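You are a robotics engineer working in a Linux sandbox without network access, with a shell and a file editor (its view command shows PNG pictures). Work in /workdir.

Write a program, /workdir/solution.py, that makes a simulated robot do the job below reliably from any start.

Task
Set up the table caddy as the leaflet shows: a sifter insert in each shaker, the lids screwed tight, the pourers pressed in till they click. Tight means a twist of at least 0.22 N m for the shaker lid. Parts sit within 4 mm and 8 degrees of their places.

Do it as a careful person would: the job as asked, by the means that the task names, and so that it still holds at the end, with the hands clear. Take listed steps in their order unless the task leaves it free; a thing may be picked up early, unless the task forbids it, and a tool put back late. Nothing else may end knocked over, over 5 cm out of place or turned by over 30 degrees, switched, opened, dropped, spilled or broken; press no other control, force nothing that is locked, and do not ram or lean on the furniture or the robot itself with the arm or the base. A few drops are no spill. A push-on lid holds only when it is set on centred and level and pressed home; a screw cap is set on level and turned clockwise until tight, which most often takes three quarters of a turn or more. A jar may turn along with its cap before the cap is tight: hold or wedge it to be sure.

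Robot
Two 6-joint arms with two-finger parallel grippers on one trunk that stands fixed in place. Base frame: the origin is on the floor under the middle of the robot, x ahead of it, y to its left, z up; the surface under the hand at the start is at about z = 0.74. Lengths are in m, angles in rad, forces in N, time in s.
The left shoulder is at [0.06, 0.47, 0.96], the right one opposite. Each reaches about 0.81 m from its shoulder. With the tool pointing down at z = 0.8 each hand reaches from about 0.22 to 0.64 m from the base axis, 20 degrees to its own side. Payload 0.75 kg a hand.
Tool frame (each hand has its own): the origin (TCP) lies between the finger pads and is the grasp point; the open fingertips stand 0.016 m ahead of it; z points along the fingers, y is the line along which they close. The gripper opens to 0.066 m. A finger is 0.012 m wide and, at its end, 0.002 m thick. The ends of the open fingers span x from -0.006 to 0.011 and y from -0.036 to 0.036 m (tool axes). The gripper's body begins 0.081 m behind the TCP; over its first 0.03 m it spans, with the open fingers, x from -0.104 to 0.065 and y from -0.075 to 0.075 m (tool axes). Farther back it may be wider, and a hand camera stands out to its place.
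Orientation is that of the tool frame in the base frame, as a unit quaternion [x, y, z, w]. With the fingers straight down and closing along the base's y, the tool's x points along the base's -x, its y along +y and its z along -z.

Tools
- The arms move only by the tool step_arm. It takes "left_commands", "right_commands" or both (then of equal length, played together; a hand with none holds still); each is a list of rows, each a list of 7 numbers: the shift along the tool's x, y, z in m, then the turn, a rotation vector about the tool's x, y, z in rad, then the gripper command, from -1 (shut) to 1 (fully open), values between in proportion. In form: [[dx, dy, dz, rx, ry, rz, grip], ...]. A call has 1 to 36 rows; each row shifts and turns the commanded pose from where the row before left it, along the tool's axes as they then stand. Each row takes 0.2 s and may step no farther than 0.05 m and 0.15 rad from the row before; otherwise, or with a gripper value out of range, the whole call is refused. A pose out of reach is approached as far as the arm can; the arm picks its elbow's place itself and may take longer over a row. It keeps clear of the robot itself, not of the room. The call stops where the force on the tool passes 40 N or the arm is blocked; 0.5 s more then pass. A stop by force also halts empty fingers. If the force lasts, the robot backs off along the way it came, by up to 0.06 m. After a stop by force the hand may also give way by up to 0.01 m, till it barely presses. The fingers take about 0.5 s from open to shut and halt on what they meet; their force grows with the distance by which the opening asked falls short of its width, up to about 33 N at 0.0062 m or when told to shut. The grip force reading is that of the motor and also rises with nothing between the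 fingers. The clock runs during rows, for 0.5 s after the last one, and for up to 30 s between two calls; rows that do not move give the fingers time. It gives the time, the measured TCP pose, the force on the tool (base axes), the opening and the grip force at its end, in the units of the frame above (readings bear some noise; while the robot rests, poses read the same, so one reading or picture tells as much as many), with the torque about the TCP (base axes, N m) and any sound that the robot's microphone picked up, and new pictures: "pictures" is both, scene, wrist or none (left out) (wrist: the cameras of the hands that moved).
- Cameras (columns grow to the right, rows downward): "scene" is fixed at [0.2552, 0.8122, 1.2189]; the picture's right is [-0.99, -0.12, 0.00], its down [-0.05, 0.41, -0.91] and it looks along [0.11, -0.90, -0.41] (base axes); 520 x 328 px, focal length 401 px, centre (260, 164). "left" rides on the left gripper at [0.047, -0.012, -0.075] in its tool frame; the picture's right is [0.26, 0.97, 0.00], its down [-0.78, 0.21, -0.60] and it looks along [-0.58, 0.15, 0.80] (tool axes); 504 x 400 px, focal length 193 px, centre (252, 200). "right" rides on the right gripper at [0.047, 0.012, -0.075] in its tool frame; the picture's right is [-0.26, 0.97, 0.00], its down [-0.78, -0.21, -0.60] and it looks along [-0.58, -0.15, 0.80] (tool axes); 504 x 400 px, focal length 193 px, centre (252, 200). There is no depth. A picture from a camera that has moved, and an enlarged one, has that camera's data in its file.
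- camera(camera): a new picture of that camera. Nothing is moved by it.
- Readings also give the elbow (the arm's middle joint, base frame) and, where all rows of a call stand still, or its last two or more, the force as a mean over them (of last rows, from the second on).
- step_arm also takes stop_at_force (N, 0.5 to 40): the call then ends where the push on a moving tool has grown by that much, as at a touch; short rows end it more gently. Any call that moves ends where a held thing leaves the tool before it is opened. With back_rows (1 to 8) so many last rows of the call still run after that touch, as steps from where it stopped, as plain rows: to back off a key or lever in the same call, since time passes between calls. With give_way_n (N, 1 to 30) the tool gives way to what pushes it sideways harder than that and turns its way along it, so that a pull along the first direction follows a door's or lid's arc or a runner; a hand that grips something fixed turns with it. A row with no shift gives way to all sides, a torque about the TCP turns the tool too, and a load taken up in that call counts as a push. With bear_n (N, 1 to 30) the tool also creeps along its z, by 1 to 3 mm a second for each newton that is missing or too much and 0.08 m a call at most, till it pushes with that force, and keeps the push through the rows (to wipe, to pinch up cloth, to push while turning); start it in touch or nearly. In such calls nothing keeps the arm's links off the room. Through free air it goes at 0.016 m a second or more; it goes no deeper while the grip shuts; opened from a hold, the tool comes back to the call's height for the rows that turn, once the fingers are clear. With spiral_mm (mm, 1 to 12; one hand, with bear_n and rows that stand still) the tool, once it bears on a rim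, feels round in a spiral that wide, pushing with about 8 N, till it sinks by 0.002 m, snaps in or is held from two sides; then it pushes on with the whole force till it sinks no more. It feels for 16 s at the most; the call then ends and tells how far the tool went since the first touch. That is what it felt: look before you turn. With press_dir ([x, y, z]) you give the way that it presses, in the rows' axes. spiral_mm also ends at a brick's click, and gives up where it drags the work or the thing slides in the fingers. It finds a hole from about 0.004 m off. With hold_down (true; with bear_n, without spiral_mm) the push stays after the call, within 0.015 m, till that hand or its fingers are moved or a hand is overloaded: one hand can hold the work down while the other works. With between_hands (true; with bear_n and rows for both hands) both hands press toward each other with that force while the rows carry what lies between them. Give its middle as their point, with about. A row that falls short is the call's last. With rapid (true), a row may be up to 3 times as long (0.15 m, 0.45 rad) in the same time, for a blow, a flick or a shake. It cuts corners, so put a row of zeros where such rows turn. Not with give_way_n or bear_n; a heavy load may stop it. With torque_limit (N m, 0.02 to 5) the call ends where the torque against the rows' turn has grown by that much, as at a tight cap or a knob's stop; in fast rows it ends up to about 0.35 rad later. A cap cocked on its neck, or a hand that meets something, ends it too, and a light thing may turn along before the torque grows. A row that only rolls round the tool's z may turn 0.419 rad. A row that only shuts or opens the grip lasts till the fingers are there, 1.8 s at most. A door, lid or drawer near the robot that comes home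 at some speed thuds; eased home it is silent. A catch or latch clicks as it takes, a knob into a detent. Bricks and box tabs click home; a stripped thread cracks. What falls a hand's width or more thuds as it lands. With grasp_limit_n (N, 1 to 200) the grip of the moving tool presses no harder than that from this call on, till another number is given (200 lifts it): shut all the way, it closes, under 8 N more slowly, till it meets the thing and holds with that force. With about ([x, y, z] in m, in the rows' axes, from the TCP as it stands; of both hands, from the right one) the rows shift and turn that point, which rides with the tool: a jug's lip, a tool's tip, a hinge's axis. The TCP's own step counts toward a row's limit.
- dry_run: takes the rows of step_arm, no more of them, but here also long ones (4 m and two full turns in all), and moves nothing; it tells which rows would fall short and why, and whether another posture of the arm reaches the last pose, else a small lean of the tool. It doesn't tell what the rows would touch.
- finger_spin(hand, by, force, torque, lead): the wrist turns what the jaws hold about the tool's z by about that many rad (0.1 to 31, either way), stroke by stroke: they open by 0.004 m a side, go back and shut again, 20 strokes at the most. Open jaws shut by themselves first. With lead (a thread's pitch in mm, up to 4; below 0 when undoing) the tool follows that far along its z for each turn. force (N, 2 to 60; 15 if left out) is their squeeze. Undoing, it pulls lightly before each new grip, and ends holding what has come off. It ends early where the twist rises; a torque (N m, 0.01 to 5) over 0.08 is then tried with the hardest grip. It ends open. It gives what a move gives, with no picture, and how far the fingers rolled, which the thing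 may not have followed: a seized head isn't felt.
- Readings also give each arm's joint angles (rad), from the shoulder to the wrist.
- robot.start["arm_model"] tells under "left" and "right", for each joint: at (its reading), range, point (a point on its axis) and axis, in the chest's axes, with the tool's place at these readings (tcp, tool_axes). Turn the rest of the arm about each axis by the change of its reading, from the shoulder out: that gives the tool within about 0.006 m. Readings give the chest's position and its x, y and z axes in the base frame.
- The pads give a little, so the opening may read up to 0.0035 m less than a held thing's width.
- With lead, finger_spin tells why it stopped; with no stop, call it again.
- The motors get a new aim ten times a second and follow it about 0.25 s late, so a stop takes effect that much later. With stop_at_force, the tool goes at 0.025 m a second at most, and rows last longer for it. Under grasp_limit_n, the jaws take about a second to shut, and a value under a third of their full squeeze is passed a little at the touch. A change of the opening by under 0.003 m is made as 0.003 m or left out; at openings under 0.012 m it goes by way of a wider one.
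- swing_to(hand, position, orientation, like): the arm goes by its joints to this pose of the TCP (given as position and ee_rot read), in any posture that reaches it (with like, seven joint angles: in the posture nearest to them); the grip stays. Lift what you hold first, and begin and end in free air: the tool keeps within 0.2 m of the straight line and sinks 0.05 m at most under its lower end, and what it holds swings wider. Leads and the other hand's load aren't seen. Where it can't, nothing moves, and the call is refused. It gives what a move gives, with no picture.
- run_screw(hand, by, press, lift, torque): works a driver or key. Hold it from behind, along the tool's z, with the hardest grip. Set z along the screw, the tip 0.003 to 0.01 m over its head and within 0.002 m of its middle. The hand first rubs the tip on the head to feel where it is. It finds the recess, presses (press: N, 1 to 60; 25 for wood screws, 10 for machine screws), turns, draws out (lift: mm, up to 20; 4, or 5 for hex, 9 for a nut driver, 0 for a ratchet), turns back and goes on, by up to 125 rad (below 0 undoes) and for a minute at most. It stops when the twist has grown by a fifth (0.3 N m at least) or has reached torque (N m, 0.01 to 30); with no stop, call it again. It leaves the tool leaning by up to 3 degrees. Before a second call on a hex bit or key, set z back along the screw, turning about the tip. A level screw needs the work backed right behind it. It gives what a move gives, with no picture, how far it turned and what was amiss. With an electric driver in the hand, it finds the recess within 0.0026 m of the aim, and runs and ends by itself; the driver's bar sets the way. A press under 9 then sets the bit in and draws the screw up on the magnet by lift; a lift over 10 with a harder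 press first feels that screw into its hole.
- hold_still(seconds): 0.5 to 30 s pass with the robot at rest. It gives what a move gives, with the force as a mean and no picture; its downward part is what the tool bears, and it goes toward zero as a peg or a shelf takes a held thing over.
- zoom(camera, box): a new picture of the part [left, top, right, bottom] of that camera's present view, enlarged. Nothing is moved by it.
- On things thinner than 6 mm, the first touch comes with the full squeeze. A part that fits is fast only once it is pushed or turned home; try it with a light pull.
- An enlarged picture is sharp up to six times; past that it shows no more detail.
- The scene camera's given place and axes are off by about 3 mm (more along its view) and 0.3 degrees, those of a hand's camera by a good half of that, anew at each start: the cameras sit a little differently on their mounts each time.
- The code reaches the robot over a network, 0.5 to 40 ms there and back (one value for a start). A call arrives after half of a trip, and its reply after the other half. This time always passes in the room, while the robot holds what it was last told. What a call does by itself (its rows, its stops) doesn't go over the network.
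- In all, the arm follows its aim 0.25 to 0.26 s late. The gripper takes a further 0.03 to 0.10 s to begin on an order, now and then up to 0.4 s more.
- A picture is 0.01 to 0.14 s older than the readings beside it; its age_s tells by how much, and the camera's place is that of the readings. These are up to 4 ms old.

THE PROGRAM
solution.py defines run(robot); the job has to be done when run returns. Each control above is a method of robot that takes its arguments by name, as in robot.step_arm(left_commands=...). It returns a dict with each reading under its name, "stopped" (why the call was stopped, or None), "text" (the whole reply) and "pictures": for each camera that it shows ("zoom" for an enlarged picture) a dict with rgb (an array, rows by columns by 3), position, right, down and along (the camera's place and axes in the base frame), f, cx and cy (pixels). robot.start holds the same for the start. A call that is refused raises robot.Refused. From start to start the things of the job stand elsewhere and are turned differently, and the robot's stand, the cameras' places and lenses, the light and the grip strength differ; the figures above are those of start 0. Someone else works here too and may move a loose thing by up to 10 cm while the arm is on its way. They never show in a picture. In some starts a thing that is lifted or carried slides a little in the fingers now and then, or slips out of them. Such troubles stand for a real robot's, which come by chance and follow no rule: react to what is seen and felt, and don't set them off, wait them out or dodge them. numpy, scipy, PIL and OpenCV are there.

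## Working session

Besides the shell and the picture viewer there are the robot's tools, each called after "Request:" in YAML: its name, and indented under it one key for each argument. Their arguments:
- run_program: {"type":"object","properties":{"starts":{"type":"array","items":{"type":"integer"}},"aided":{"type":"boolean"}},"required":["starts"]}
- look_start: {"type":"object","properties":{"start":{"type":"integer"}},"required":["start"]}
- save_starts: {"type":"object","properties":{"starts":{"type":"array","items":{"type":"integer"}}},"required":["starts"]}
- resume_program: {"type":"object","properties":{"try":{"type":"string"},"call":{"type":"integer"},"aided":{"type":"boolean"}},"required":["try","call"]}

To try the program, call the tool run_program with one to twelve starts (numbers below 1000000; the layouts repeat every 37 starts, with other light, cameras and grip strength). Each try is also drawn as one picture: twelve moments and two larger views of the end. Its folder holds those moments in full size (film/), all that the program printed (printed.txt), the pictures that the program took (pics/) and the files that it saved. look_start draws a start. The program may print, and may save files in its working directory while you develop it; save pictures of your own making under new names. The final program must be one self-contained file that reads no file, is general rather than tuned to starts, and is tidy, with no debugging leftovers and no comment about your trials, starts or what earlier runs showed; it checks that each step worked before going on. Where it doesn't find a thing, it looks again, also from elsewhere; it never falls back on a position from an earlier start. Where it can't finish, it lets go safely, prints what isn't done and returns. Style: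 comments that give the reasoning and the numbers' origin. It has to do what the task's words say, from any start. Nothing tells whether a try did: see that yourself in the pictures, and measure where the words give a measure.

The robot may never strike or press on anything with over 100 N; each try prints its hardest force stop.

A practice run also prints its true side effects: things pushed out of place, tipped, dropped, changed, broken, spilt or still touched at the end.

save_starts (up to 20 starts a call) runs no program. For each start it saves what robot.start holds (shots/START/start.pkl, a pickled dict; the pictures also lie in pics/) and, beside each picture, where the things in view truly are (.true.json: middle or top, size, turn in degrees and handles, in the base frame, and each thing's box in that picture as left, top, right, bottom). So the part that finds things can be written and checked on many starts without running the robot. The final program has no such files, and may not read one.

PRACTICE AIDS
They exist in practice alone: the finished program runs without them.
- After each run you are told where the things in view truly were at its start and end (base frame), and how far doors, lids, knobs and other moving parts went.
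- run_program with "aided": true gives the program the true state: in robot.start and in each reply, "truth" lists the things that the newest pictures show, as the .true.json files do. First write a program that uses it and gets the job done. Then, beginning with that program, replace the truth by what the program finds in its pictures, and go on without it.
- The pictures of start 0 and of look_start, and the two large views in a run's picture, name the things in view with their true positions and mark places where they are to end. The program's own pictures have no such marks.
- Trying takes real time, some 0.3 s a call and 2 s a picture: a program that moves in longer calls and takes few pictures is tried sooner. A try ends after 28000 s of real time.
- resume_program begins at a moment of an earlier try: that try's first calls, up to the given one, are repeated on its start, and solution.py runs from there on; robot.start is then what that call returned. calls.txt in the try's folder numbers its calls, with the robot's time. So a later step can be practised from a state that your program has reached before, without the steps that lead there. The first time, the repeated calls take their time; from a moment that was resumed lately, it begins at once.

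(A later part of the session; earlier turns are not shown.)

```bash
cd /workdir && cat src/25_*.py src/30_*.py; cat dev/sv.py dev/t35.py; cat build.py
```

```text
# ---------------------------------------------------------------- moving an arm
FULL_GAP, NO_GAP = 0.066, 0.0004  # shut on the card, the gap reads 0.001
STIFFNESS = np.array([120, 280, 250, 45, 110, 20.0])  # N m per rad, from pressing on the table


def usual_lead(q, way):
    """How far a soft joint rests short of its aim: from gravity, and from friction in the way that
    it last moved. Both grow with the links' lever arms (rad, found by stepping each joint to and fro)."""
    fore = np.sin(q[1] + q[2])
    hand = fore * np.cos(q[4]) + np.cos(q[1] + q[2]) * np.sin(q[4]) * np.cos(q[3])
    elbow = fore + hand / 2
    shoulder = np.sin(q[1] + DOG_LEG) + elbow
    return (way * [0.002, 0.0087 * shoulder, 0.0083, 0.0033, 0.0043, 0.0016]
            - [0, 0.004 + 0.0087 * shoulder, 0.0073 * elbow, 0, 0.005 * hand, 0])


class Stopped(Exception):
    """A move ended early: it met something, or the held thing left the fingers."""


class Arm(Kinematics):
    """Moves one arm to true poses. It keeps track of the commanded pose, `aim`."""

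    def __init__(self, robot, name):
        super().__init__(name, robot.start)
        self.robot = robot
        self.reply = robot.start
        self.aim = self.read_pose(self.reply)
        self.target = self.joints  # where the joints are meant to be
        self.way = np.zeros(6, int)  # the way that each joint last moved
        self.learnt = np.zeros((3, 6))  # for each way, what this arm needs beyond the usual lead
        self.opening = FULL_GAP
        self.adrift = True  # whether the aim is only roughly known
        self.engaged = False  # whether the fingers, or their load, are down among things
        self.clicks = 0
        self.taken_at = None  # the tool's pose at its last grasp
        self.load, self.hold, self.width = None, None, 0.0  # the held part, the tool in its frame, its width

    @property
    def joints(self):
        return self.inverse(self.read_pose(self.reply))

    @property
    def pose(self):
        return self.true_pose(self.joints)

    @property
    def gap(self):
        return self.reply[self.name + "_finger_gap"]

    @property
    def goal(self):
        """Where the tool is meant to be."""
        return self.true_pose(self.target)

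    @property
    def lead(self):
        """The joints' aim less their target."""
        return usual_lead(self.target, self.way) + self.learnt[self.way, range(6)]

    @property
    def load_pose(self):
        return self.pose @ inv(self.hold)

    def true_pose(self, q):
        return self.forward(q + self.offsets(q))

    def joints_for(self, T):
        q = self.inverse(T)
        if not np.isfinite(q).all():
            raise Stopped("out of reach")
        return q - self.offsets(q - self.errors[:6])

    def rows_to(self, T):
        """Rows from the aim to T, split to keep within 0.05 m and 0.15 rad each."""
        start, twist = self.aim, between(self.aim, T)
        count = int(max(norm(twist[:3]) / 0.049, norm(twist[3:]) / 0.149)) + 1
        rows = []
        for k in range(1, count + 1):
            goal = nudged(start, twist * k / count)
            step = inv(self.aim) @ goal
            rows.append([*step[:3, 3].tolist(), *rotvec(step[:3, :3]).tolist(),
                         2 * float(self.opening) / FULL_GAP - 1])
            self.aim = goal
        return rows

    def send(self, rows, **options):
        for k in range(0, len(rows), 36):
            try:
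                self.reply = self.robot.step_arm(**{self.name + "_commands": rows[k:k + 36]},
                                                 pictures="none", **options)
                why = self.reply["stopped"] or ("out of reach" in self.reply["text"] and "out of reach")
                self.clicks += "snap" in str(self.reply.get("heard"))
            except self.robot.Refused as refusal:
                why = str(refusal)
            if why:
                self.take_over()
                raise Stopped(why)

    def take_over(self):
        """After a stop or one of the robot's own skills, it goes on from where the tool is."""
        self.target = self.joints
        self.aim = self.forward(self.target + self.lead)
        self.adrift = True

    def follow(self, path, **options):
        """Goes through these joint places, leading each joint by its friction."""
        rows = []
        for q in path:
            self.way = np.where(abs(q - self.target) > 0.0007, np.sign(q - self.target), self.way).astype(int)
            self.target = q
            rows += self.rows_to(self.forward(q + self.lead))
        self.send(rows, **options)

    def line_path(self, start, T, step):
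        twist = between(start, T)
        count = int(max(norm(twist[:3]) / step, norm(twist[3:]) / min(0.13, 8 * step))) + 1
        return [self.joints_for(nudged(start, twist * k / count)) for k in range(1, count + 1)]

    def line(self, *poses, step=0.03, **options):
        """Straight lines through these true poses, `step` m in each 0.2 s."""
        path = []
        for start, T in zip((self.goal,) + poses, poses):
            path += self.line_path(start, T, step)
        self.follow(path, **options)

    def trim(self):
        """After a move in free air: what each joint still misses goes into its lead."""
        miss = np.clip(self.target - self.joints, -0.008, 0.008)
        self.learnt += 0.15 * miss
        self.learnt[self.way, range(6)] += 0.3 * miss
        self.learnt = self.learnt.clip(-0.012, 0.012)

    def press(self, T, force):
        """Aims past a pose by as much as the joints give under a downward force, so that the
        tool pushes straight and does not drift sideways."""
        q = self.target = self.joints_for(T)
        sink = (self.forward(q)[2, 3] - self.forward(q + 1e-4 * np.eye(6))[:, 2, 3]) / 1e-4
        self.send(self.rows_to(self.forward(q + self.lead + sink * force / STIFFNESS)))

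    def twist(self, poses, torque):
        """Turns through these poses, one in each 0.2 s. Returns whether this torque ended it."""
        try:
            self.follow([self.joints_for(T) for T in poses], torque_limit=torque)
        except Stopped as why:
            if "torque" not in str(why):
                raise
            return True
        return False

    def grip(self, opening):
        self.opening = float(np.clip(opening, 0, FULL_GAP))
        self.send(self.rows_to(self.aim))

    def fix_aim(self):
        """The robot's own joint move, here to where the tool already is, makes the aim known again."""
        aim = self.forward(self.target + usual_lead(self.target, 0 * self.way))
        try:
            self.reply = self.robot.swing_to(hand=self.name, position=aim[:3, 3].tolist(),
                                             orientation=Rotation.from_matrix(aim[:3, :3]).as_quat().tolist(),
                                             like=list(self.reply[self.name + "_joint angles"]))
        except self.robot.Refused:
            return
        self.aim, self.way, self.adrift = aim, 0 * self.way, False

    def travel(self, T, speed=1.0):
        """Along a straight line in joint space; at full speed the tool makes 0.2 m a second."""
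        start, goal = self.target, self.joints_for(T)
        probe = self.forward(np.linspace(start, goal, 9))
        twists = np.array([between(a, b) for a, b in zip(probe, probe[1:])])
        count = int(8 * max(norm(twists[:, :3]).max() / 0.04, norm(twists[:, 3:]).max() / 0.135) / speed) + 1
        self.follow(np.linspace(start, goal, count + 1)[1:])

    def rest(self):
        """Lets the arm come to rest, since a picture is up to 0.14 s older than its readings."""
        self.reply = self.robot.hold_still(seconds=0.5)

    def look(self, box=None):
        """A picture of this hand's camera, or of a box in it (as shares of its size), enlarged."""
        if box is None:
            return View(self.robot.camera(camera=self.name)["pictures"][self.name], self, self.reply)
        box = np.round(np.tile(self.frame, 2) * box).astype(int).tolist()
        return View(self.robot.zoom(camera=self.name, box=box)["pictures"]["zoom"], self, self.reply)

    def look_at(self, point, radius):
        """A picture enlarged to a ball round a point."""
        x, y, z = apply(inv(self.pose @ self.mount @ self.remount()), point)
        z = max(z, 0.02)
        half = np.clip(self.focal * radius * norm([x, y, z]) / z ** 2 / self.frame[1], 1 / 12, 1 / 2)
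        middle = np.clip(self.focal * np.array([x, y]) / z / self.frame + 0.5, half, 1 - half)
        return self.look(np.r_[middle - half, middle + half])
# ---------------------------------------------------------------- pictures

def camera_pose(picture):
    u, _, v = np.linalg.svd(np.array([picture["right"], picture["down"], picture["along"]]).T)
    return pose(picture["position"], u @ v)


# The corners of one finger in tool axes, y counted from its pad, as the hand cameras show it.
FINGER = np.array([[x * s, y, z] for s in (1, -1) for x, y, z in
                   [(0.007, 0, 0.016), (0.007, 0.004, 0.016), (0.018, 0.002, -0.056),
                    (0.016, 0.036, -0.05)]])


FINGER_MOUNT = np.array([[x * s, y, z] for s in (1, -1) for x, y, z in
                         [(0.019, 0.003, -0.056), (0.019, 0.003, -0.07), (0.02, 0.018, -0.047),
                          (0.02, 0.05, -0.047), (0.02, 0.05, -0.07)]])


def sample(image, uv, nearest=False):
    """The image's values at pixel places (..., 2); zero outside."""
    n = uv.size // 2
    flat = np.zeros((-(-max(n, 1) // 1024) * 1024, 2), np.float32)  # remap wants short rows
    flat[:n] = uv.reshape(-1, 2)
    out = cv2.remap(image, flat.reshape(-1, 1024, 2), None,
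                    cv2.INTER_NEAREST if nearest else cv2.INTER_LINEAR)
    return out.reshape(len(flat), -1)[:n].reshape(uv.shape[:-1] + image.shape[2:])


def tones(rgb):
    """Red over green, green over blue and lightness, all as logarithms: a surface keeps the
    first two, and a step keeps all three, in bright and in dim light."""
    c = np.log(rgb.astype(np.float32) + 8)
    return c @ np.array([[1, 0, 1 / 3], [-1, 1, 1 / 3], [0, -1, 1 / 3]], np.float32)


def colour_cast(pictures):
    """Most of the room is grey, so the commonest colour in a camera's pictures is its cast."""
    c = np.vstack([tones(cv2.blur(rgb, (5, 5))[::4, ::4]).reshape(-1, 3) for rgb in pictures])
    c = c[(c[:, 2] > 4.2) & (c[:, 2] < 5.4), :2]
    cast = np.median(c, 0)
    for _ in range(5):
        cast = c[norm(c - cast) < 0.08].mean(0)
    return np.r_[cast, 0].astype(np.float32)


class View:
    """A picture with its camera. `free` is 0 where the camera's own fingers are."""

    def __init__(self, picture, kin=None, reply=None):
        self.rgb = cv2.GaussianBlur(np.asarray(picture["rgb"], np.uint8), (0, 0), 0.6)  # less grain
        self.small = tones(cv2.pyrDown(cv2.pyrDown(self.rgb)))
        self.f = picture["f"]
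        self.centre = np.array([picture["cx"], picture["cy"]]) - 0.5  # pixel middles are whole
        self.given = self.T = camera_pose(picture)
        self.kin = kin
        self.free = np.ones(self.rgb.shape[:2], np.uint8)
        if kin:
            self.joints = kin.read_joints(reply)
            self.T = self.true_pose()
            self.mask_fingers(reply[kin.name + "_finger_gap"])

    def copy(self):
        twin = copy.copy(self)
        twin.free = self.free.copy()
        return twin

    def true_pose(self, errors=None):
        return self.kin.correction(self.joints, errors) @ self.given @ self.kin.remount(errors)

    def mask_fingers(self, gap):
        camera = self.kin.mount @ self.kin.remount()
        for side in (1, -1):
            for part in (FINGER, FINGER_MOUNT):
                uv = self.project((part + [0, gap / 2, 0]) * [1, side, 1], camera)
                hull = cv2.convexHull(np.clip(uv, -3e4, 3e4).astype(np.int32))
                cv2.fillConvexPoly(self.free, hull, 0)
        margin = 2 * int(0.02 * self.f) + 1  # 2 mm at the fingertips, for the mount's error
        self.free = cv2.erode(self.free, np.ones((margin, margin), np.uint8))

    @property
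    def eye(self):
        return self.T[:3, 3]

    def project(self, points, T=None):
        T = self.T if T is None else T
        X = (points - T[:3, 3]) @ T[:3, :3]
        return self.f * X[..., :2] / np.maximum(X[..., 2:], 1e-4) + self.centre

    def rays(self, uv):
        xy = (np.asarray(uv, float) - self.centre) / self.f
        return np.concatenate([xy, np.ones_like(xy[..., :1])], -1) @ self.T[:3, :3].T

    def on_level(self, uv, z):
        d = self.rays(uv)
        return self.eye + d * (z - self.eye[2]) / np.minimum(d[..., 2:], -1e-3)

    def sees(self, points):
        return sample(self.free, self.project(points), True) > 0

    def pixel_size(self, point):
        return max((point - self.eye) @ self.T[:3, 2], 0.02) / self.f

    def colours(self, uv):
        return tones(sample(self.rgb, uv)) - self.kin.cast

    def snap(self, points, outward, along, reach, tone=0, towards=None):
        """Looks for each model edge within `reach` pixels across it.

        tone tells whether its inside is darker (-1) or lighter (1); or `towards` is the way
        that the colour steps going outward. With neither, any step counts.
        Returns the pixels found, the edges' normals there and the steps' strengths."""
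        uv = self.project(points)
        t = unit(self.project(points + 1e-3 * along) - uv)
        n = np.stack([t[:, 1], -t[:, 0]], 1)
        n *= np.sign(((self.project(points + 1e-3 * outward) - uv) * n).sum(1))[:, None]
        pitch = max(0.5, reach / 10)
        s = span(reach + 3 * pitch, pitch)
        line = uv[:, None] + n[:, None] * s[:, None]
        rgb = sum(np.float32(sample(self.rgb, line + k * pitch * t[:, None])) for k in (-2, 0, 2)) / 3
        d, plain = (c[:, 4:] + c[:, 3:-1] - c[:, 1:-3] - c[:, :-4] for c in (tones(rgb), rgb))
        if towards is None:
            tone = np.reshape(tone, (-1, 1))
            step = (norm(d[..., :2]) + np.where(tone, -tone * d[..., 2], abs(d[..., 2]))) / 2
        else:
            step = d @ towards / 2
        s = s[2:-2]
        k = (step * np.exp(-0.5 * (s / reach) ** 2))[:, 1:-1].argmax(1) + 1
        strength = step[np.arange(len(k)), k]
        # Logarithms draw a blurred edge towards its dark side, so the plain values place it.
        plain = (plain * plain[np.arange(len(k)), k][:, None]).sum(-1)
        k = np.where(abs(s - s[k][:, None]) < 1.2 + pitch, plain, -1)[:, 1:-1].argmax(1) + 1
        a, b, c = (plain[np.arange(len(k)), k + j] for j in (-1, 0, 1))
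        offset = s[k] + pitch * np.clip((a - c) / np.minimum(2 * (a - 2 * b + c), -1e-6), -1, 1)
        clear = sample(self.free, line[:, ::3], True).min(1) > 0
        return uv + n * offset[:, None], n, strength * clear


def sharpest(views, points, count):
    """For each view and point: whether it is among the few that show the point largest."""
    size = np.array([v.sees(points) * v.f / norm(points - v.eye) for v in views])
    limit = np.sort(size, 0)[-min(count, len(views))]
    return (size >= np.maximum(limit, 0.3 * size.max(0))) & (size > 0)
from rp import *
import glob
def survey(run,fresh=True):
    job=ck(run,260);F=files(run);C=[c for c in F if c<=164];V=[]
    for a in job.arms:
        if fresh: a.errors=np.zeros_like(a.errors)
    for i,c in enumerate(C): V.append(vw(run,c,job.arms[i>=48],.066))
    return job,V
RUNS=sorted(os.path.basename(d) for d in glob.glob('/workdir/runs/039_*')+glob.glob('/workdir/runs/04*_start*') if os.path.exists(d+'/ck'))
def calibrated(run):
    job,V=survey(run,False);f=f'/workdir/dev/cal_{run}.pkl'
    if os.path.exists(f):
        e,c,b=pickle.load(open(f,'rb'))
        for a,x in zip(job.arms,e): a.errors=x
        for v in V: v.T=v.true_pose()
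    else:
        c,b=job.world.first_caddy,job.world.board;pickle.dump(([a.errors for a in job.arms],c,b),open(f,'wb'))
    W=World(b,c);W.tray=find_tray(V[::3],W);W.leaflet=find_leaflet(V[::3],W)
    return job,V,W
def cal(run):
    job,V=survey(run,False);e,c,b=pickle.load(open(f'cal_{run}.pkl','rb'))
    for a,x in zip(job.arms,e): a.errors=x
    for v in V: v.T=v.true_pose()
    return job,V,loadck(f'w_{run}.pkl')
def later(run,job,a,b):
    out=[]
    for c,f in files(run).items():
        if a<c<=b:
            p=json.load(open(f[:-3]+'json'));arm=job.arms[int(p.get('of',p.get('camera',''))=='right')] if 0 else None
            vs=[vw(run,c,k,.066) for k in job.arms if np.isfinite(k.inverse(camera_pose(p)@inv(k.mount))).all()]
            name=p.get('camera')
            out.append(next((v for v in vs if v.kin.name==name),vs[0]))
    return out
from sv import *
import time
for run in RUNS[int(sys.argv[1])::2]:
    if run[:3] not in sys.argv[2]: continue
    t=time.time();job,V,W=calibrated(run);faint=find_parts(V,W);find_parts(V,W,share=.8)
    sol.Pk(open(f'w_{run}.pkl','wb')).dump(W)
    print(run,len(W.parts),[k.name for k in W.lacking],[(round(m,2),k.name,fmt(p)) for m,k,p in faint[:3]],'%.0f'%(time.time()-t),flush=True)
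import glob,sys,re
def build(out='solution.py',dev=True,resume=None,extra=()):
    s='\n\n'.join(open(f).read() for f in sorted(glob.glob('/workdir/src/*.py')))
    if dev: s+='\n\n'+open('/workdir/dev/dev.py').read().replace('RESUME=None','RESUME=%r'%resume)+''.join(open(f).read() for f in extra)
    else: s=''.join(l for l in s.splitlines(True) if not l.rstrip().endswith('#D'))
    open('/workdir/'+out,'w').write(s)
if __name__=='__main__':
    build('dev/sol.py');a=sys.argv[1:]
    build('solution.py',a!=['final'],next((x for x in a if '/ck/' in x),None),[x for x in a if x.endswith('.py')])
```

```bash
cd /workdir && cat dev/dev.py dev/rp.py dev/ed.py dev/t47.py dev/tplan.py; ls dev; ls runs | tail -30; df -h /workdir | tail -1
```

```text
import pickle,os,sys,io,time,traceback,warnings
warnings.simplefilter('ignore');cv2.setNumThreads(1)
DEG=np.array([1e3]*3+[57.3]*3)
class Spy:
    def __init__(s,r,n=0): s.r,s.n,s.start,s.Refused,s.t,s.pics=r,n,r.start,r.Refused,0,0
    def __getattr__(s,k):
        def f(**a):
            s.n+=1;o=getattr(s.r,k)(**a);s.t=o.get('time',s.t);s.pics+=k in('camera','zoom')
            if o.get('stopped') or o.get('heard'): note('!!',k,o.get('stopped'),o.get('heard'))
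            return o
        return f
def fmt(x):
    if isinstance(x,np.ndarray): return '['+' '.join(('%.3f' if abs(x).max()<1 and len(x)==3 else '%.1f')%v for v in x)+']'
    return '%.4g'%x if isinstance(x,(float,np.floating)) else str(x)
def note(*a):
    if SPY: open('log.txt','a').write('%d %.0f '%(SPY.n,SPY.t)+' '.join(map(fmt,a))+'\n')
SPY=None
class Pk(pickle.Pickler):
    def persistent_id(s,o): return o.name if isinstance(o,Kind) else 'robot' if isinstance(o,Spy) else ('cls',o.__name__) if isinstance(o,type) and o.__name__ in('Job','Arm','World','Part','Seat') else None
class Up(pickle.Unpickler):
    def persistent_load(s,i): return SPY if i=='robot' else globals()[i[1]] if isinstance(i,tuple) else next(k for k in WANTED if k.name==i)
def checkpoint(job):
    if SPY:
        os.makedirs('ck',exist_ok=True);Pk(open('ck/%d'%SPY.n,'wb')).dump(job);note('ck cpu %.0f'%time.process_time())
def loadck(f): return Up(open(f,'rb')).load()
RESUME=None
def run(robot):
    global SPY
    SPY=Spy(robot)
    try:
        if RESUME: SPY.n=int(RESUME.split('/')[-1]);job=loadck('/workdir/runs/'+RESUME)
        else: job=Job(SPY)
        job.work()
    except Exception as e: print('EXC',repr(e),[(f.name,f.lineno) for f in traceback.extract_tb(e.__traceback__)][1:][-5:]);note('EXC',traceback.format_exc())
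    print('t %.0f cpu %.0f'%(SPY.t,time.process_time()),sum('TROUBLE' in l for l in open('log.txt')),'troubles')
from viz import *
import sol,os,re
from sp import files,tile
def ck(run,c):
    n=max(int(f) for f in os.listdir(f'/workdir/runs/{run}/ck') if int(f)<c);return loadck(f'/workdir/runs/{run}/ck/{n}')
def vw(run,c,arm,gap):
    f=files(run)[c];p=json.load(open(f[:-3]+'json'));p['rgb']=np.array(Image.open(f).convert('RGB'))
    v=View(p);v.kin=arm;v.joints=arm.inverse(v.given@inv(arm.mount));v.T=v.true_pose();v.mask_fingers(gap);v.tool=arm.true_pose(v.joints);return v
def legs(run):
    out=[]
    for l in open(f'/workdir/runs/{run}/log.txt'):
        w=l.split()
        if len(w)>2 and w[2]=='LEG':
            m=re.match(r'(\d+) \S+ LEG (.*) (left|right) (\S+) (\S+) (\S+) (\S+) \[(.*?)\] (.*) \[(.*)\]',l);g=m.groups()
            out.append(dict(c=int(g[0]),kind=KN[g[1]],arm=g[2],w=float(g[4]),z=float(g[5]),lean=float(g[6]),p=np.array(g[7].split(),float),seat=g[8],ev=[]))
        elif out and len(w)>2 and w[0].isdigit(): out[-1]['ev'].append((int(w[0]),w[2],l))
    return out
def over(v,shape,T,col=(255,0,255)):
    im=v.rgb.copy();w=shape.showing(apply(inv(T),v.eye)[None])[0]>.2
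    A,B=(v.project(apply(T,shape.points[w]+s*shape.along[w])) for s in(-.001,.001))
    for a,b in zip(A,B): cv2.line(im,tuple(np.clip(a*8,-9e3,9e3).astype(int)),tuple(np.clip(b*8,-9e3,9e3).astype(int)),col,1,cv2.LINE_AA,3)
    return im[...,::-1].copy()
def sub(f,a,b):
    f='/workdir/src/'+f;s=open(f).read();assert s.count(a)==1,(f,a,s.count(a));open(f,'w').write(s.replace(a,b))
def cut(f,a,b,new):
    "replace from a up to (not including) b; b=None: to the end"
    f='/workdir/src/'+f;s=open(f).read();assert s.count(a)==1,(f,a,s.count(a));i=s.index(a);j=len(s) if b is None else s.index(b,i+1);open(f,'w').write(s[:i]+new+s[j:])
from sv import *
import collections
D=collections.defaultdict(list)
for f in sorted(glob.glob('w_0*.pkl')):
    for p in loadck(f).parts: D[p.kind.name,bool(p.pose[2,2]>.99)].append(p.match)
for k in sorted(D): a=np.sort(D[k]);print(k,len(a),a[:4].round(2),np.median(a).round(2),KN[k[0]].sure)
L=[]
for run in ('042_start138','042_start135','042_start139'):
    job,V,W=cal(run)
    for kind,p in ([(SHAKERS[1],np.array([.606,.126,.794]))] if '138' in run else [(SHAKERS[1],W.of(SHAKERS[1])[0].middle)]):
        m,T=look_round(kind,V,W,p,.007);print(run,m)
        for v in best(V,p,8)[:6]: L.append(crop(v,p,.055,200,None,T)[...,::-1])
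tile(L,6,1)
from viz import *
import os,time,warnings;warnings.simplefilter('ignore')
NAMES={'chilli flakes':'chilli flakes shaker','oregano':'oregano','cheese':'cheese','salt':'salt','olive oil':'olive','chilli oil':'chilli oil','vinegar':'vinegar','insert':'insert','lid':'lid','toothpicks':'pot','card':'card'}
def synth(s):
    TR=truth(s);card=[x for x in TR if 'card' in x['name']];c=flat_pose(*TR[0]['centre'][:2],np.radians(TR[0]['yaw']),CADDY_Z)
    if not card: return None
    cp=np.array(card[0]['centre'] if card else [0,0,0]);b=flat_pose(cp[0]-.007,cp[1]+.33,0,BOARD_Z);W=World(b,c);W.tray=b@pose([-.031,-.28,.004]);W.leaflet=b@pose([.205,0,-.014])
    for x in TR[1:]:
        kind=[k for k in WANTED if NAMES.get(k.name,'xx') in x['name']][0];p=np.array(x['centre']);t=np.radians(x['tilt'] if x['tilt']>4 else 0)
        l=apply(inv(b),p);out=(np.pi*(l[0]<0)) if abs(l[0])-.16>abs(l[1])-.44 else np.sign(l[1])*np.pi/2
        R=rot_z(np.radians(x['yaw'])) if not t else rot_z(out)@rot_y(t)@rot_z(np.pi/4*(abs(p[2]-.768)<.002))
        W.parts.append(Part(kind,pose(p-R@kind.middle,R)))
    for y in(-.07,0,.07): W.parts.append(Part(POURER,W.tray@pose([-.046,y,0],rot_z(-np.pi/2))))
    for T in put_downs(W,W.heights(),LID):
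        if len(W.of(LID))<4 and T[1,3]>b[1,3]+.2 and all(norm(T[:3,3]-q.middle)>.06 for q in W.parts): W.parts.append(Part(LID,T))
    return W
def real(s):
    b,c,t,l,F=pickle.load(open(f'found{s}.pkl','rb'));W=World(b,c);W.tray=t;W.leaflet=l;W.parts=[Part(KN[n],pose(T[:3,3],t[:3,:3]@rot_z(-np.pi/2)) if n=='pourer' else T) for n,T in F];return W
if __name__=='__main__':
  st=pickle.load(open('/workdir/shots/0/start.pkl','rb'));arms=[Kinematics(h,st) for h in('left','right')]
  for s in map(int,sys.argv[1:]):
    W=loadck(glob.glob(f'w_*start{s}.pkl')[0]) if s>110 else real(s) if s>36 else synth(s);t=time.process_time();out=[]
    if W is None: continue
    W.holders=[(p.kind,p.pose) for p in W.of(CARD,POURER)]
    for seats in W.steps:
        k=seats[0].kind
        if k in(SHAKERS[0],POT):
            sl=slide_plan(W,arms)
            if sl: out.append('SLIDE%s%s'%(k.name[0],(sl[0][:2]*1e3).round()));W.move_caddy(shifted(W.caddy,sl[0]))
        for it in range(14):
            pairs=[(p,q) for q in seats if not(q.occupant and q.occupant.done) for p in W.of(q.kind) if not p.done]
            if not pairs: break
            leg=Planner(W,arms).next_leg(pairs)
            if not leg: 
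                P=Planner(W,arms);p,q=pairs[0];E=Heights([],-9);f=lambda T:grasp_efforts(arms,E,p.kind,T[None])[0].min((1,2)).round(0)
                out.append(f'\n   STUCK {p.kind.name} {p.middle} take {P.taking(p)[0].min(1).round(0)} {f(p.pose)} put {q.pose[:3,3]} {P.seating(q)[0].min(1).round(0)} {f(q.pose)}')
                def both():
                    P=Planner(W,arms);return (P.taking(p)[0].min().round(0),P.seating(q)[0].min().round(0))
                b0=both()
                for o in list(W.parts):
                    if o is not p and o not in q.under:
                        W.parts.remove(o);b=both();W.parts.append(o)
                        if b!=b0: out.append(f'\n      without {o.kind.name} {o.middle} {o.done} {b[0]} {b[1]}')
                lf=W.leaflet;W.leaflet=None;out.append('\n      no leaflet %s %s'%(fmt(np.array(both())),fmt(lf[:3,3])));W.leaflet=lf
                for p,q in pairs:
                    if not p.done and not q.occupant: p.pose=q.pose;p.seat=q;p.done=True
                break
            p=leg.part;p.pose=leg.goal;p.seat=leg.seat;p.done=bool(leg.seat) and (k is not POURER or norm(leg.goal[:3,0]-W.caddy[:3,0])<.01)
            ask=abs(leg.taking-leg.hold).max()>.01;lean=np.arctan2(-leg.hold[2,0],-leg.hold[2,2]);z=apply(leg.hold,UP*PAD)[2]
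            if leg.cost>float(os.environ.get('C',3.5)):out.append('%s%s:%s%.0f(w%d,z%d,l%.1f)%s'%(p.kind.name[:2],p.kind.name[-1],leg.arm.name[0].upper(),leg.cost,leg.width*1e3,z*1e3,lean,'~'*int(ask)+('' if p.done else '>c' if leg.goal[2,3]>.76 and not .1>leg.goal[2,2] else '>' if leg.goal[2,2]>.9 else '>_')))
    print(s,'c %.2f %.2f %d'%(*W.caddy[:2,3],np.degrees(heading(W.caddy[:,1]))),'%ds'%(time.process_time()-t),*out,flush=True)
__pycache__
cal1.pkl
cal11.pkl
cal2.pkl
cal27.pkl
cal28.pkl
cal31.pkl
cal35.pkl
cal37.pkl
cal4.pkl
cal40.pkl
cal45.pkl
cal46.pkl
cal51.pkl
cal57.pkl
cal6.pkl
cal61.pkl
cal62.pkl
cal64.pkl
cal65.pkl
cal7.pkl
cal71.pkl
cal73.pkl
cal8.pkl
cal9.pkl
cal_039_start111.pkl
cal_039_start112.pkl
cal_039_start113.pkl
cal_039_start114.pkl
cal_039_start115.pkl
cal_039_start116.pkl
cal_039_start117.pkl
cal_039_start118.pkl
cal_039_start119.pkl
cal_039_start120.pkl
cal_039_start121.pkl
cal_039_start122.pkl
cal_040_start123.pkl
cal_040_start124.pkl
cal_040_start125.pkl
cal_040_start126.pkl
cal_040_start127.pkl
cal_040_start128.pkl
cal_040_start129.pkl
cal_040_start130.pkl
cal_040_start131.pkl
cal_040_start132.pkl
cal_040_start133.pkl
cal_040_start134.pkl
cal_042_start135.pkl
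cal_042_start136.pkl
cal_042_start137.pkl
cal_042_start138.pkl
cal_042_start139.pkl
cal_042_start140.pkl
cal_042_start141.pkl
cal_042_start142.pkl
cal_042_start143.pkl
cal_042_start144.pkl
cal_042_start145.pkl
cal_042_start146.pkl
data0.pkl
dev.py
ds.py
e.py
e1.py
ed.py
fit0.py
fitshape.py
found37.pkl
found40.pkl
found45.pkl
found46.pkl
found51.pkl
found57.pkl
found61.pkl
found62.pkl
found64.pkl
found65.pkl
found71.pkl
found73.pkl
gt37.pkl
gt40.pkl
gt45.pkl
gt46.pkl
gt51.pkl
gt57.pkl
gt61.pkl
gt62.pkl
gt64.pkl
gt65.pkl
gt71.pkl
gt73.pkl
h.py
hd.py
hx.py
kin.py
meas.py
mkgt.py
o1
o2
paintdata.pkl
paints.pkl
pourers.pkl
reg0.py
reg1.py
rp.py
show.py
sol.py
sp.py
state5.pkl
state5b.pkl
state5c.pkl
state5d.pkl
state5e.pkl
state5f.pkl
state5g.pkl
state5h.pkl
sv.py
t1.py
t10.py
t11.py
t12.py
t13.py
t14.py
t15.py
t16.py
t17.py
t18.py
t2.py
t20.py
t21.py
t22.py
t23.py
t24.py
t25.py
t26.py
t27.py
t28.py
t29.py
t3.py
t30.py
t31.py
t32.py
t33.py
t34.py
t35.py
t36.py
t37.py
t38.py
t4.py
t40.py
t41.py
t42.py
t43.py
t44.py
t45.py
t46.py
t47.py
t48.py
t49.py
t5.py
t6.py
t7.py
t8.py
t9.py
tcal.py
tcal2.py
tmp.pkl
tmp2.pkl
tmp3.pkl
tmp4.pkl
tmp5.pkl
tmp6.pkl
tplan.py
vis.py
viz.py
w_039_start111.pkl
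w_039_start112.pkl
w_039_start113.pkl
w_039_start114.pkl
w_039_start115.pkl
w_039_start116.pkl
w_039_start117.pkl
w_039_start118.pkl
w_039_start119.pkl
w_039_start120.pkl
w_039_start121.pkl
w_039_start122.pkl
w_040_start123.pkl
w_040_start124.pkl
w_040_start125.pkl
w_040_start126.pkl
w_040_start127.pkl
w_040_start128.pkl
w_040_start129.pkl
w_040_start130.pkl
w_040_start131.pkl
w_040_start132.pkl
w_040_start133.pkl
w_040_start134.pkl
w_042_start135.pkl
w_042_start136.pkl
w_042_start137.pkl
w_042_start138.pkl
w_042_start139.pkl
w_042_start140.pkl
w_042_start141.pkl
w_042_start142.pkl
w_042_start143.pkl
w_042_start144.pkl
w_042_start145.pkl
w_042_start146.pkl
x.py
x1.py
x5.py
x_cal.py
x_fric.py
039_start121
039_start122
040_start123
040_start124
040_start125
040_start126
040_start127
040_start128
040_start129
040_start130
040_start131
040_start132
040_start133
040_start134
041_start124
041_start126
041_start127
041_start129
042_start135
042_start136
042_start137
042_start138
042_start139
042_start140
042_start141
042_start142
042_start143
042_start144
042_start145
042_start146
/dev/vda        252G  7.2G   74G   9% /
```

```bash
cd /workdir && cat src/10_*.py; sed -n 1,25p src/40_*.py; cat dev/viz.py dev/sp.py
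```

```text
import copy
import functools
import itertools

import cv2
import numpy as np
from scipy.sparse.csgraph import dijkstra
from scipy.spatial.transform import Rotation

# ---------------------------------------------------------------- geometry
# A pose is a 4 x 4 matrix in the base frame. Lengths are in m, angles in rad.

UP = np.array([0.0, 0.0, 1.0])
DOWN = np.diag([-1.0, 1.0, -1.0])  # fingers down, closing along the base's y


def rot_about(axis, a):
    """Turns about the x, y or z axis, for one angle or for many."""
    i, j = (axis + 1) % 3, (axis + 2) % 3
    R = np.zeros(np.shape(a) + (3, 3))
    R[..., axis, axis], R[..., j, i] = 1, np.sin(a)
    R[..., i, i] = R[..., j, j] = np.cos(a)
    R[..., i, j] = -R[..., j, i]
    return R


rot_x, rot_y, rot_z = (functools.partial(rot_about, axis) for axis in range(3))


def rot(vector):
    return cv2.Rodrigues(np.array(vector, float))[0]


def rotvec(R):
    return Rotation.from_matrix(R).as_rotvec()


def pose(p=(0, 0, 0), R=None):
    T = np.zeros(np.shape(p)[:-1] + (4, 4))
    T[..., :3, :3], T[..., :3, 3], T[..., 3, 3] = np.eye(3) if R is None else R, p, 1
    return T


def inv(T):
    return pose(-T[:3, :3].T @ T[:3, 3], T[:3, :3].T)


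def apply(T, points):
    return np.asarray(points) @ T[:3, :3].T + T[:3, 3]


def shifted(T, by):
    return pose(T[:3, 3] + by, T[:3, :3])


def nudged(T, twist):
    """T shifted by twist[:3] and turned about its origin by twist[3:], in base axes."""
    return pose(T[:3, 3] + twist[:3], rot(twist[3:]) @ T[:3, :3])


def between(A, B):
    """The twist that nudges A into B."""
    return np.r_[B[:3, 3] - A[:3, 3], rotvec(B[:3, :3] @ A[:3, :3].T)]


def norm(v):
    return np.linalg.norm(v, axis=-1)


def unit(v):
    return v / (norm(v)[..., None] + 1e-12)


def wrap(a, period=2 * np.pi):
    return (a + period / 2) % period - period / 2


def heading(v):
    return np.arctan2(v[1], v[0])


def compass(a):
    return np.array([np.cos(a), np.sin(a), 0.0])


def tool_axes(yaw, lean=0.0, towards=0.0):
    """Fingers down and turned by yaw, their tips then swung by lean towards a heading."""
    return rot(compass(towards - np.pi / 2) * lean) @ rot_z(yaw) @ DOWN


def grid(*axes):
    return np.stack(np.meshgrid(*axes, indexing="ij"), -1).reshape(-1, len(axes))


def span(half, step):
    """Evenly spaced values from -half to half, zero among them."""
    n = int(round(half / step))
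    return np.arange(-n, n + 1) * step


def robust_fit(residual, sigma, scale, x=None, rounds=4):
    """Gauss-Newton with Cauchy weights; the unknowns are held near zero by their sigma.

    Returns the unknowns, the last residuals and the unknowns' covariance."""
    sigma = np.asarray(sigma, float)
    u = np.zeros(len(sigma)) if x is None else x / sigma
    r = residual(u * sigma)
    J = np.array([(residual((u + 1e-3 * e) * sigma) - r) / 1e-3 for e in np.eye(len(u))]).T
    for _ in range(rounds):
        w = 1 / (scale ** 2 + r ** 2)
        H = (J.T * w) @ J + np.eye(len(u))
        u = u - np.linalg.solve(H, J.T @ (w * r) + u)
        r = residual(u * sigma)
    return u * sigma, r, np.linalg.inv(H) * np.outer(sigma, sigma)
# ---------------------------------------------------------------- caddy, board and calibration
# Heights of the table and of the yellow board on it, and the caddy's measures. The caddy's
# frame lies in the middle of its top: x runs along the rows, y from the labels to the back.
TABLE_Z, BOARD_Z, CADDY_Z = 0.740, 0.754, 0.782
CADDY_SIZE, BOARD_SIZE = np.array([0.29, 0.16]), np.array([0.32, 0.88])
# Each place as the leaflet shows it: x, y, length and width of the opening.
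PLACES = {
    "chilli flakes": (-0.105, -0.042, 0.0465, 0.0465), "oregano": (-0.035, -0.042, 0.0465, 0.0465),
    "cheese": (0.035, -0.042, 0.0465, 0.0465), "salt": (0.105, -0.042, 0.0465, 0.0465),
    "olive oil": (-0.105, 0.030, 0.0465, 0.0465), "chilli oil": (-0.035, 0.030, 0.0465, 0.0465),
    "vinegar": (0.035, 0.030, 0.0465, 0.0465), "toothpicks": (0.105, 0.020, 0.031, 0.031),
    "card": (0.105, 0.0645, 0.0575, 0.0035),
}
TABLE_CORNER = np.array([0.15, -0.8])
BRIGHTER = np.array([0.0, 0.0, 1.0])
LESS_YELLOW = np.array([-0.5, -1.0, 0.0])


def rectangle(x, y, length, width, step):
    """Points round a level rectangle, with their outward normals."""
    points, normals = [], []
    for k in range(4):
        n, t = compass(k * np.pi / 2), compass((k + 1) * np.pi / 2)
        half, side = (length / 2, width) if k % 2 == 0 else (width / 2, length)
        for s in span(max(side / 2 - step * 0.7, 0), step):
from ds import *
def crop(v,p,r,n=180,shape=None,T=None,col=(255,0,255)):
    uv=v.project(p);k=n/2/(r/v.pixel_size(p))
    M=np.array([[k,0,n/2-k*uv[0]],[0,k,n/2-k*uv[1]]]);im=cv2.warpAffine(v.rgb,M,(n,n),flags=cv2.INTER_CUBIC)
    if shape is not None:
        w=shape.showing(apply(inv(T),v.eye)[None])[0]>.2
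        A,B=(v.project(apply(T,shape.points[w]+s*shape.along[w]))*k+M[:,2] for s in(-.0012,.0012))
        for a,b in zip(A,B): cv2.line(im,tuple(np.clip(a*8,-9e3,9e3).astype(int)),tuple(np.clip(b*8,-9e3,9e3).astype(int)),col,1,cv2.LINE_AA,3)
    return im
def best(V,p,n=8):
    near=[v for v,g in zip(V,sharpest(V,p[None],n)) if g[0]];near.sort(key=lambda v:norm(p-v.eye)/v.f);return near
KN={k.name:k for k in WANTED}
import sys,glob,cv2,numpy as np,os,functools
@functools.cache
def files(run):
    d='/workdir/runs/'+run;F=sorted((f for f in glob.glob(d+'/pics/*.png') if '/000_' not in f),key=lambda f:int(os.path.basename(f).split('_')[0]))
    C=[int(l.split()[0]) for l in open(d+'/calls.txt') if l.split()[-1] in('zoom','camera')]
    return dict(zip(C[len(C)-len(F):],F))
def tile(L,c=3,sc=.75):
    c=min(c,len(L));h,w=max(i.shape[0] for i in L),max(i.shape[1] for i in L)+6;W=np.zeros((h*-(-len(L)//c),w*c,3),'u1')
    for k,im in enumerate(L): W[h*(k//c):][:im.shape[0],w*(k%c):w*(k%c)+im.shape[1]]=im
    cv2.imwrite('/workdir/m.png',cv2.resize(W,None,fx=sc,fy=sc,interpolation=cv2.INTER_AREA))
if __name__=='__main__':
    L=[]
    for a in sys.argv[1:]:
        if 'start' in a: run=a;continue
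        im=cv2.imread(files(run)[int(a)]);cv2.putText(im,a,(4,16),0,.55,(255,0,255),1);L.append(im)
    tile(L)
```

```bash
cd /workdir && sed -n 1,30p src/20_*.py; cat dev/t41.py; grep -h "TROUBLE" runs/04[02]_*/log.txt | cut -d' ' -f4- | sort | uniq -c | sort -rn | head -40
```

```text
# ---------------------------------------------------------------- the arms' kinematics
# Link lengths as robot.start["arm_model"] gives them. The upper arm has a 0.06 m dog-leg.
UPPER_ARM, FOREARM, HAND = 0.3059, 0.3, 0.1997
DOG_LEG = np.arctan2(0.06, 0.3)
LINK_TO_TOOL = np.array([[0.0, 0, 1], [0, 1, 0], [-1, 0, 0]])
# Joint ranges with a margin; the elbow also stays 0.2 rad short of a straight arm.
JOINT_LOW = np.array([-1.7, -1.2, DOG_LEG + 0.2, -2.6, 0.12, -2.95])
JOINT_HIGH = np.array([1.7, 1.17, 2.6, 2.6, 2.12, 2.95])


class Kinematics:
    """One arm. Joints: shoulder yaw and pitch, elbow, forearm roll, wrist pitch, wrist roll.

    The true joints are the read ones plus constant offsets and a sag that grows with the
    reach. These, and how the camera sits on its mount, are in `errors` once calibrated."""

    # How large each error may be: six offsets, two sags, the camera's shift and turn.
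    SIGMA = np.array([0.02, 0.012, 0.012, 0.05, 0.03, 0.04, 0.01, 0.01] + [0.002] * 3 + [0.003] * 3)

    def __init__(self, name, start):
        self.name = name
        self.side = -1 if name == "left" else 1  # the left arm is the right one mirrored
        self.shoulder = np.array(start["arm_model"][name]["point"][1]) + start["chest position"]
        self.errors = np.zeros(len(self.SIGMA))
        self.cast = np.zeros(3, np.float32)  # its camera's colour cast
        picture = start["pictures"][name]
        self.mount = inv(self.read_pose(start)) @ camera_pose(picture)
        self.focal, self.frame = picture["f"], np.array(picture["rgb"].shape[1::-1])

    def read_pose(self, reply):
from hd import *
import collections
D=collections.defaultdict(list)
for d in sorted(glob.glob('/workdir/runs/042_*')):
    run=os.path.basename(d);seen=set()
    for leg in legs(run):
        ev=[e for e in leg['ev'] if e[1]=='confirm'][:2]
        if len(ev)<2: continue
        def vec(e): return np.array(re.search(r'\[(.*?)\]',e[2]).group(1).split(),float)[:3]
        def frame(c,p):
            j=json.load(open(files(run)[c][:-3]+'json'));h=unit((p-np.array(j['position']))*[1,1,0]);return np.array([h,np.cross(UP,h),UP])
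        n='shaker' if leg['kind'] in SHAKERS else 'cruet' if leg['kind'] in CRUETS else leg['kind'].name
        if .25<leg['lean']<.8 and leg['p'][2]<.85:
            F=frame(ev[0][0],leg['p']);D[n,'c1'].append(F@vec(ev[0]));D[n,'c2'].append(F@vec(ev[1]))
            for e in leg['ev']:
                if e[1]=='SEATED':D[n,'seated'].append(frame(e[0],np.array(re.findall(r'\[(.*?)\]',open(d+'/log.txt').read().split('\n%d '%leg['c'])[-1])[1].split(),float) if 0 else np.array(json.load(open(files(run)[e[0]][:-3]+'json'))['position'])+np.array(json.load(open(files(run)[e[0]][:-3]+'json'))['along'])*.1)@vec(e));break
for k in sorted(D): a=np.array(D[k]);print(k,len(a),np.median(a,0).round(1),(1.48*np.median(abs(a-np.median(a,0)),0)).round(1))
     40 the fingers missed the pourer
     18 the pourer needs another grasp
     18 the fingers missed the oregano
     12 the toothpicks needs another grasp
      8 the insert does not go in
      7 the pourer does not go in
      5 the fingers missed the vinegar
      5 the fingers missed the card
      4 the vinegar does not go in
      4 stopped in row 3 (right hand): the force on the tool passed its limit at 40 N (the readings are from after the stop); the commanded pose is now the measured one
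      4 stopped in row 1 (right hand): the force on the tool passed its limit at 40 N (the readings are from after the stop); the commanded pose is now the measured one
      4 out of reach
      3 the oregano has moved
      3 the olive oil does not go in
      3 the fingers missed the olive oil
      3 stopped in row 5 (right hand): the held thing left the tool; the commanded pose is now the measured one
      3 stopped in row 1 (left hand): the held thing left the tool; the commanded pose is now the measured one
      2 the vinegar needs another grasp
      2 the vinegar has moved
      2 the pourer has moved
      2 the lid does not go in
      2 the cheese needs another grasp
      2 the cheese has moved
      2 the card needs another grasp
      2 the card does not go in
      2 the caddy has moved
      2 stopped in row 3 (right hand): the force on the tool passed its limit at 43 N (the readings are from after the stop); the commanded pose is now the measured one
      1 the toothpicks has slid in the fingers
      1 the toothpicks does not go in
      1 the salt does not go in
      1 the olive oil needs another grasp
      1 the olive oil has moved
      1 the lid needs another grasp
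      1 the insert sits badly
      1 the insert needs another grasp
      1 the insert has moved
      1 the fingers missed the insert
      1 the chilli oil has moved
      1 the chilli flakes has moved
      1 the cheese does not go in
```

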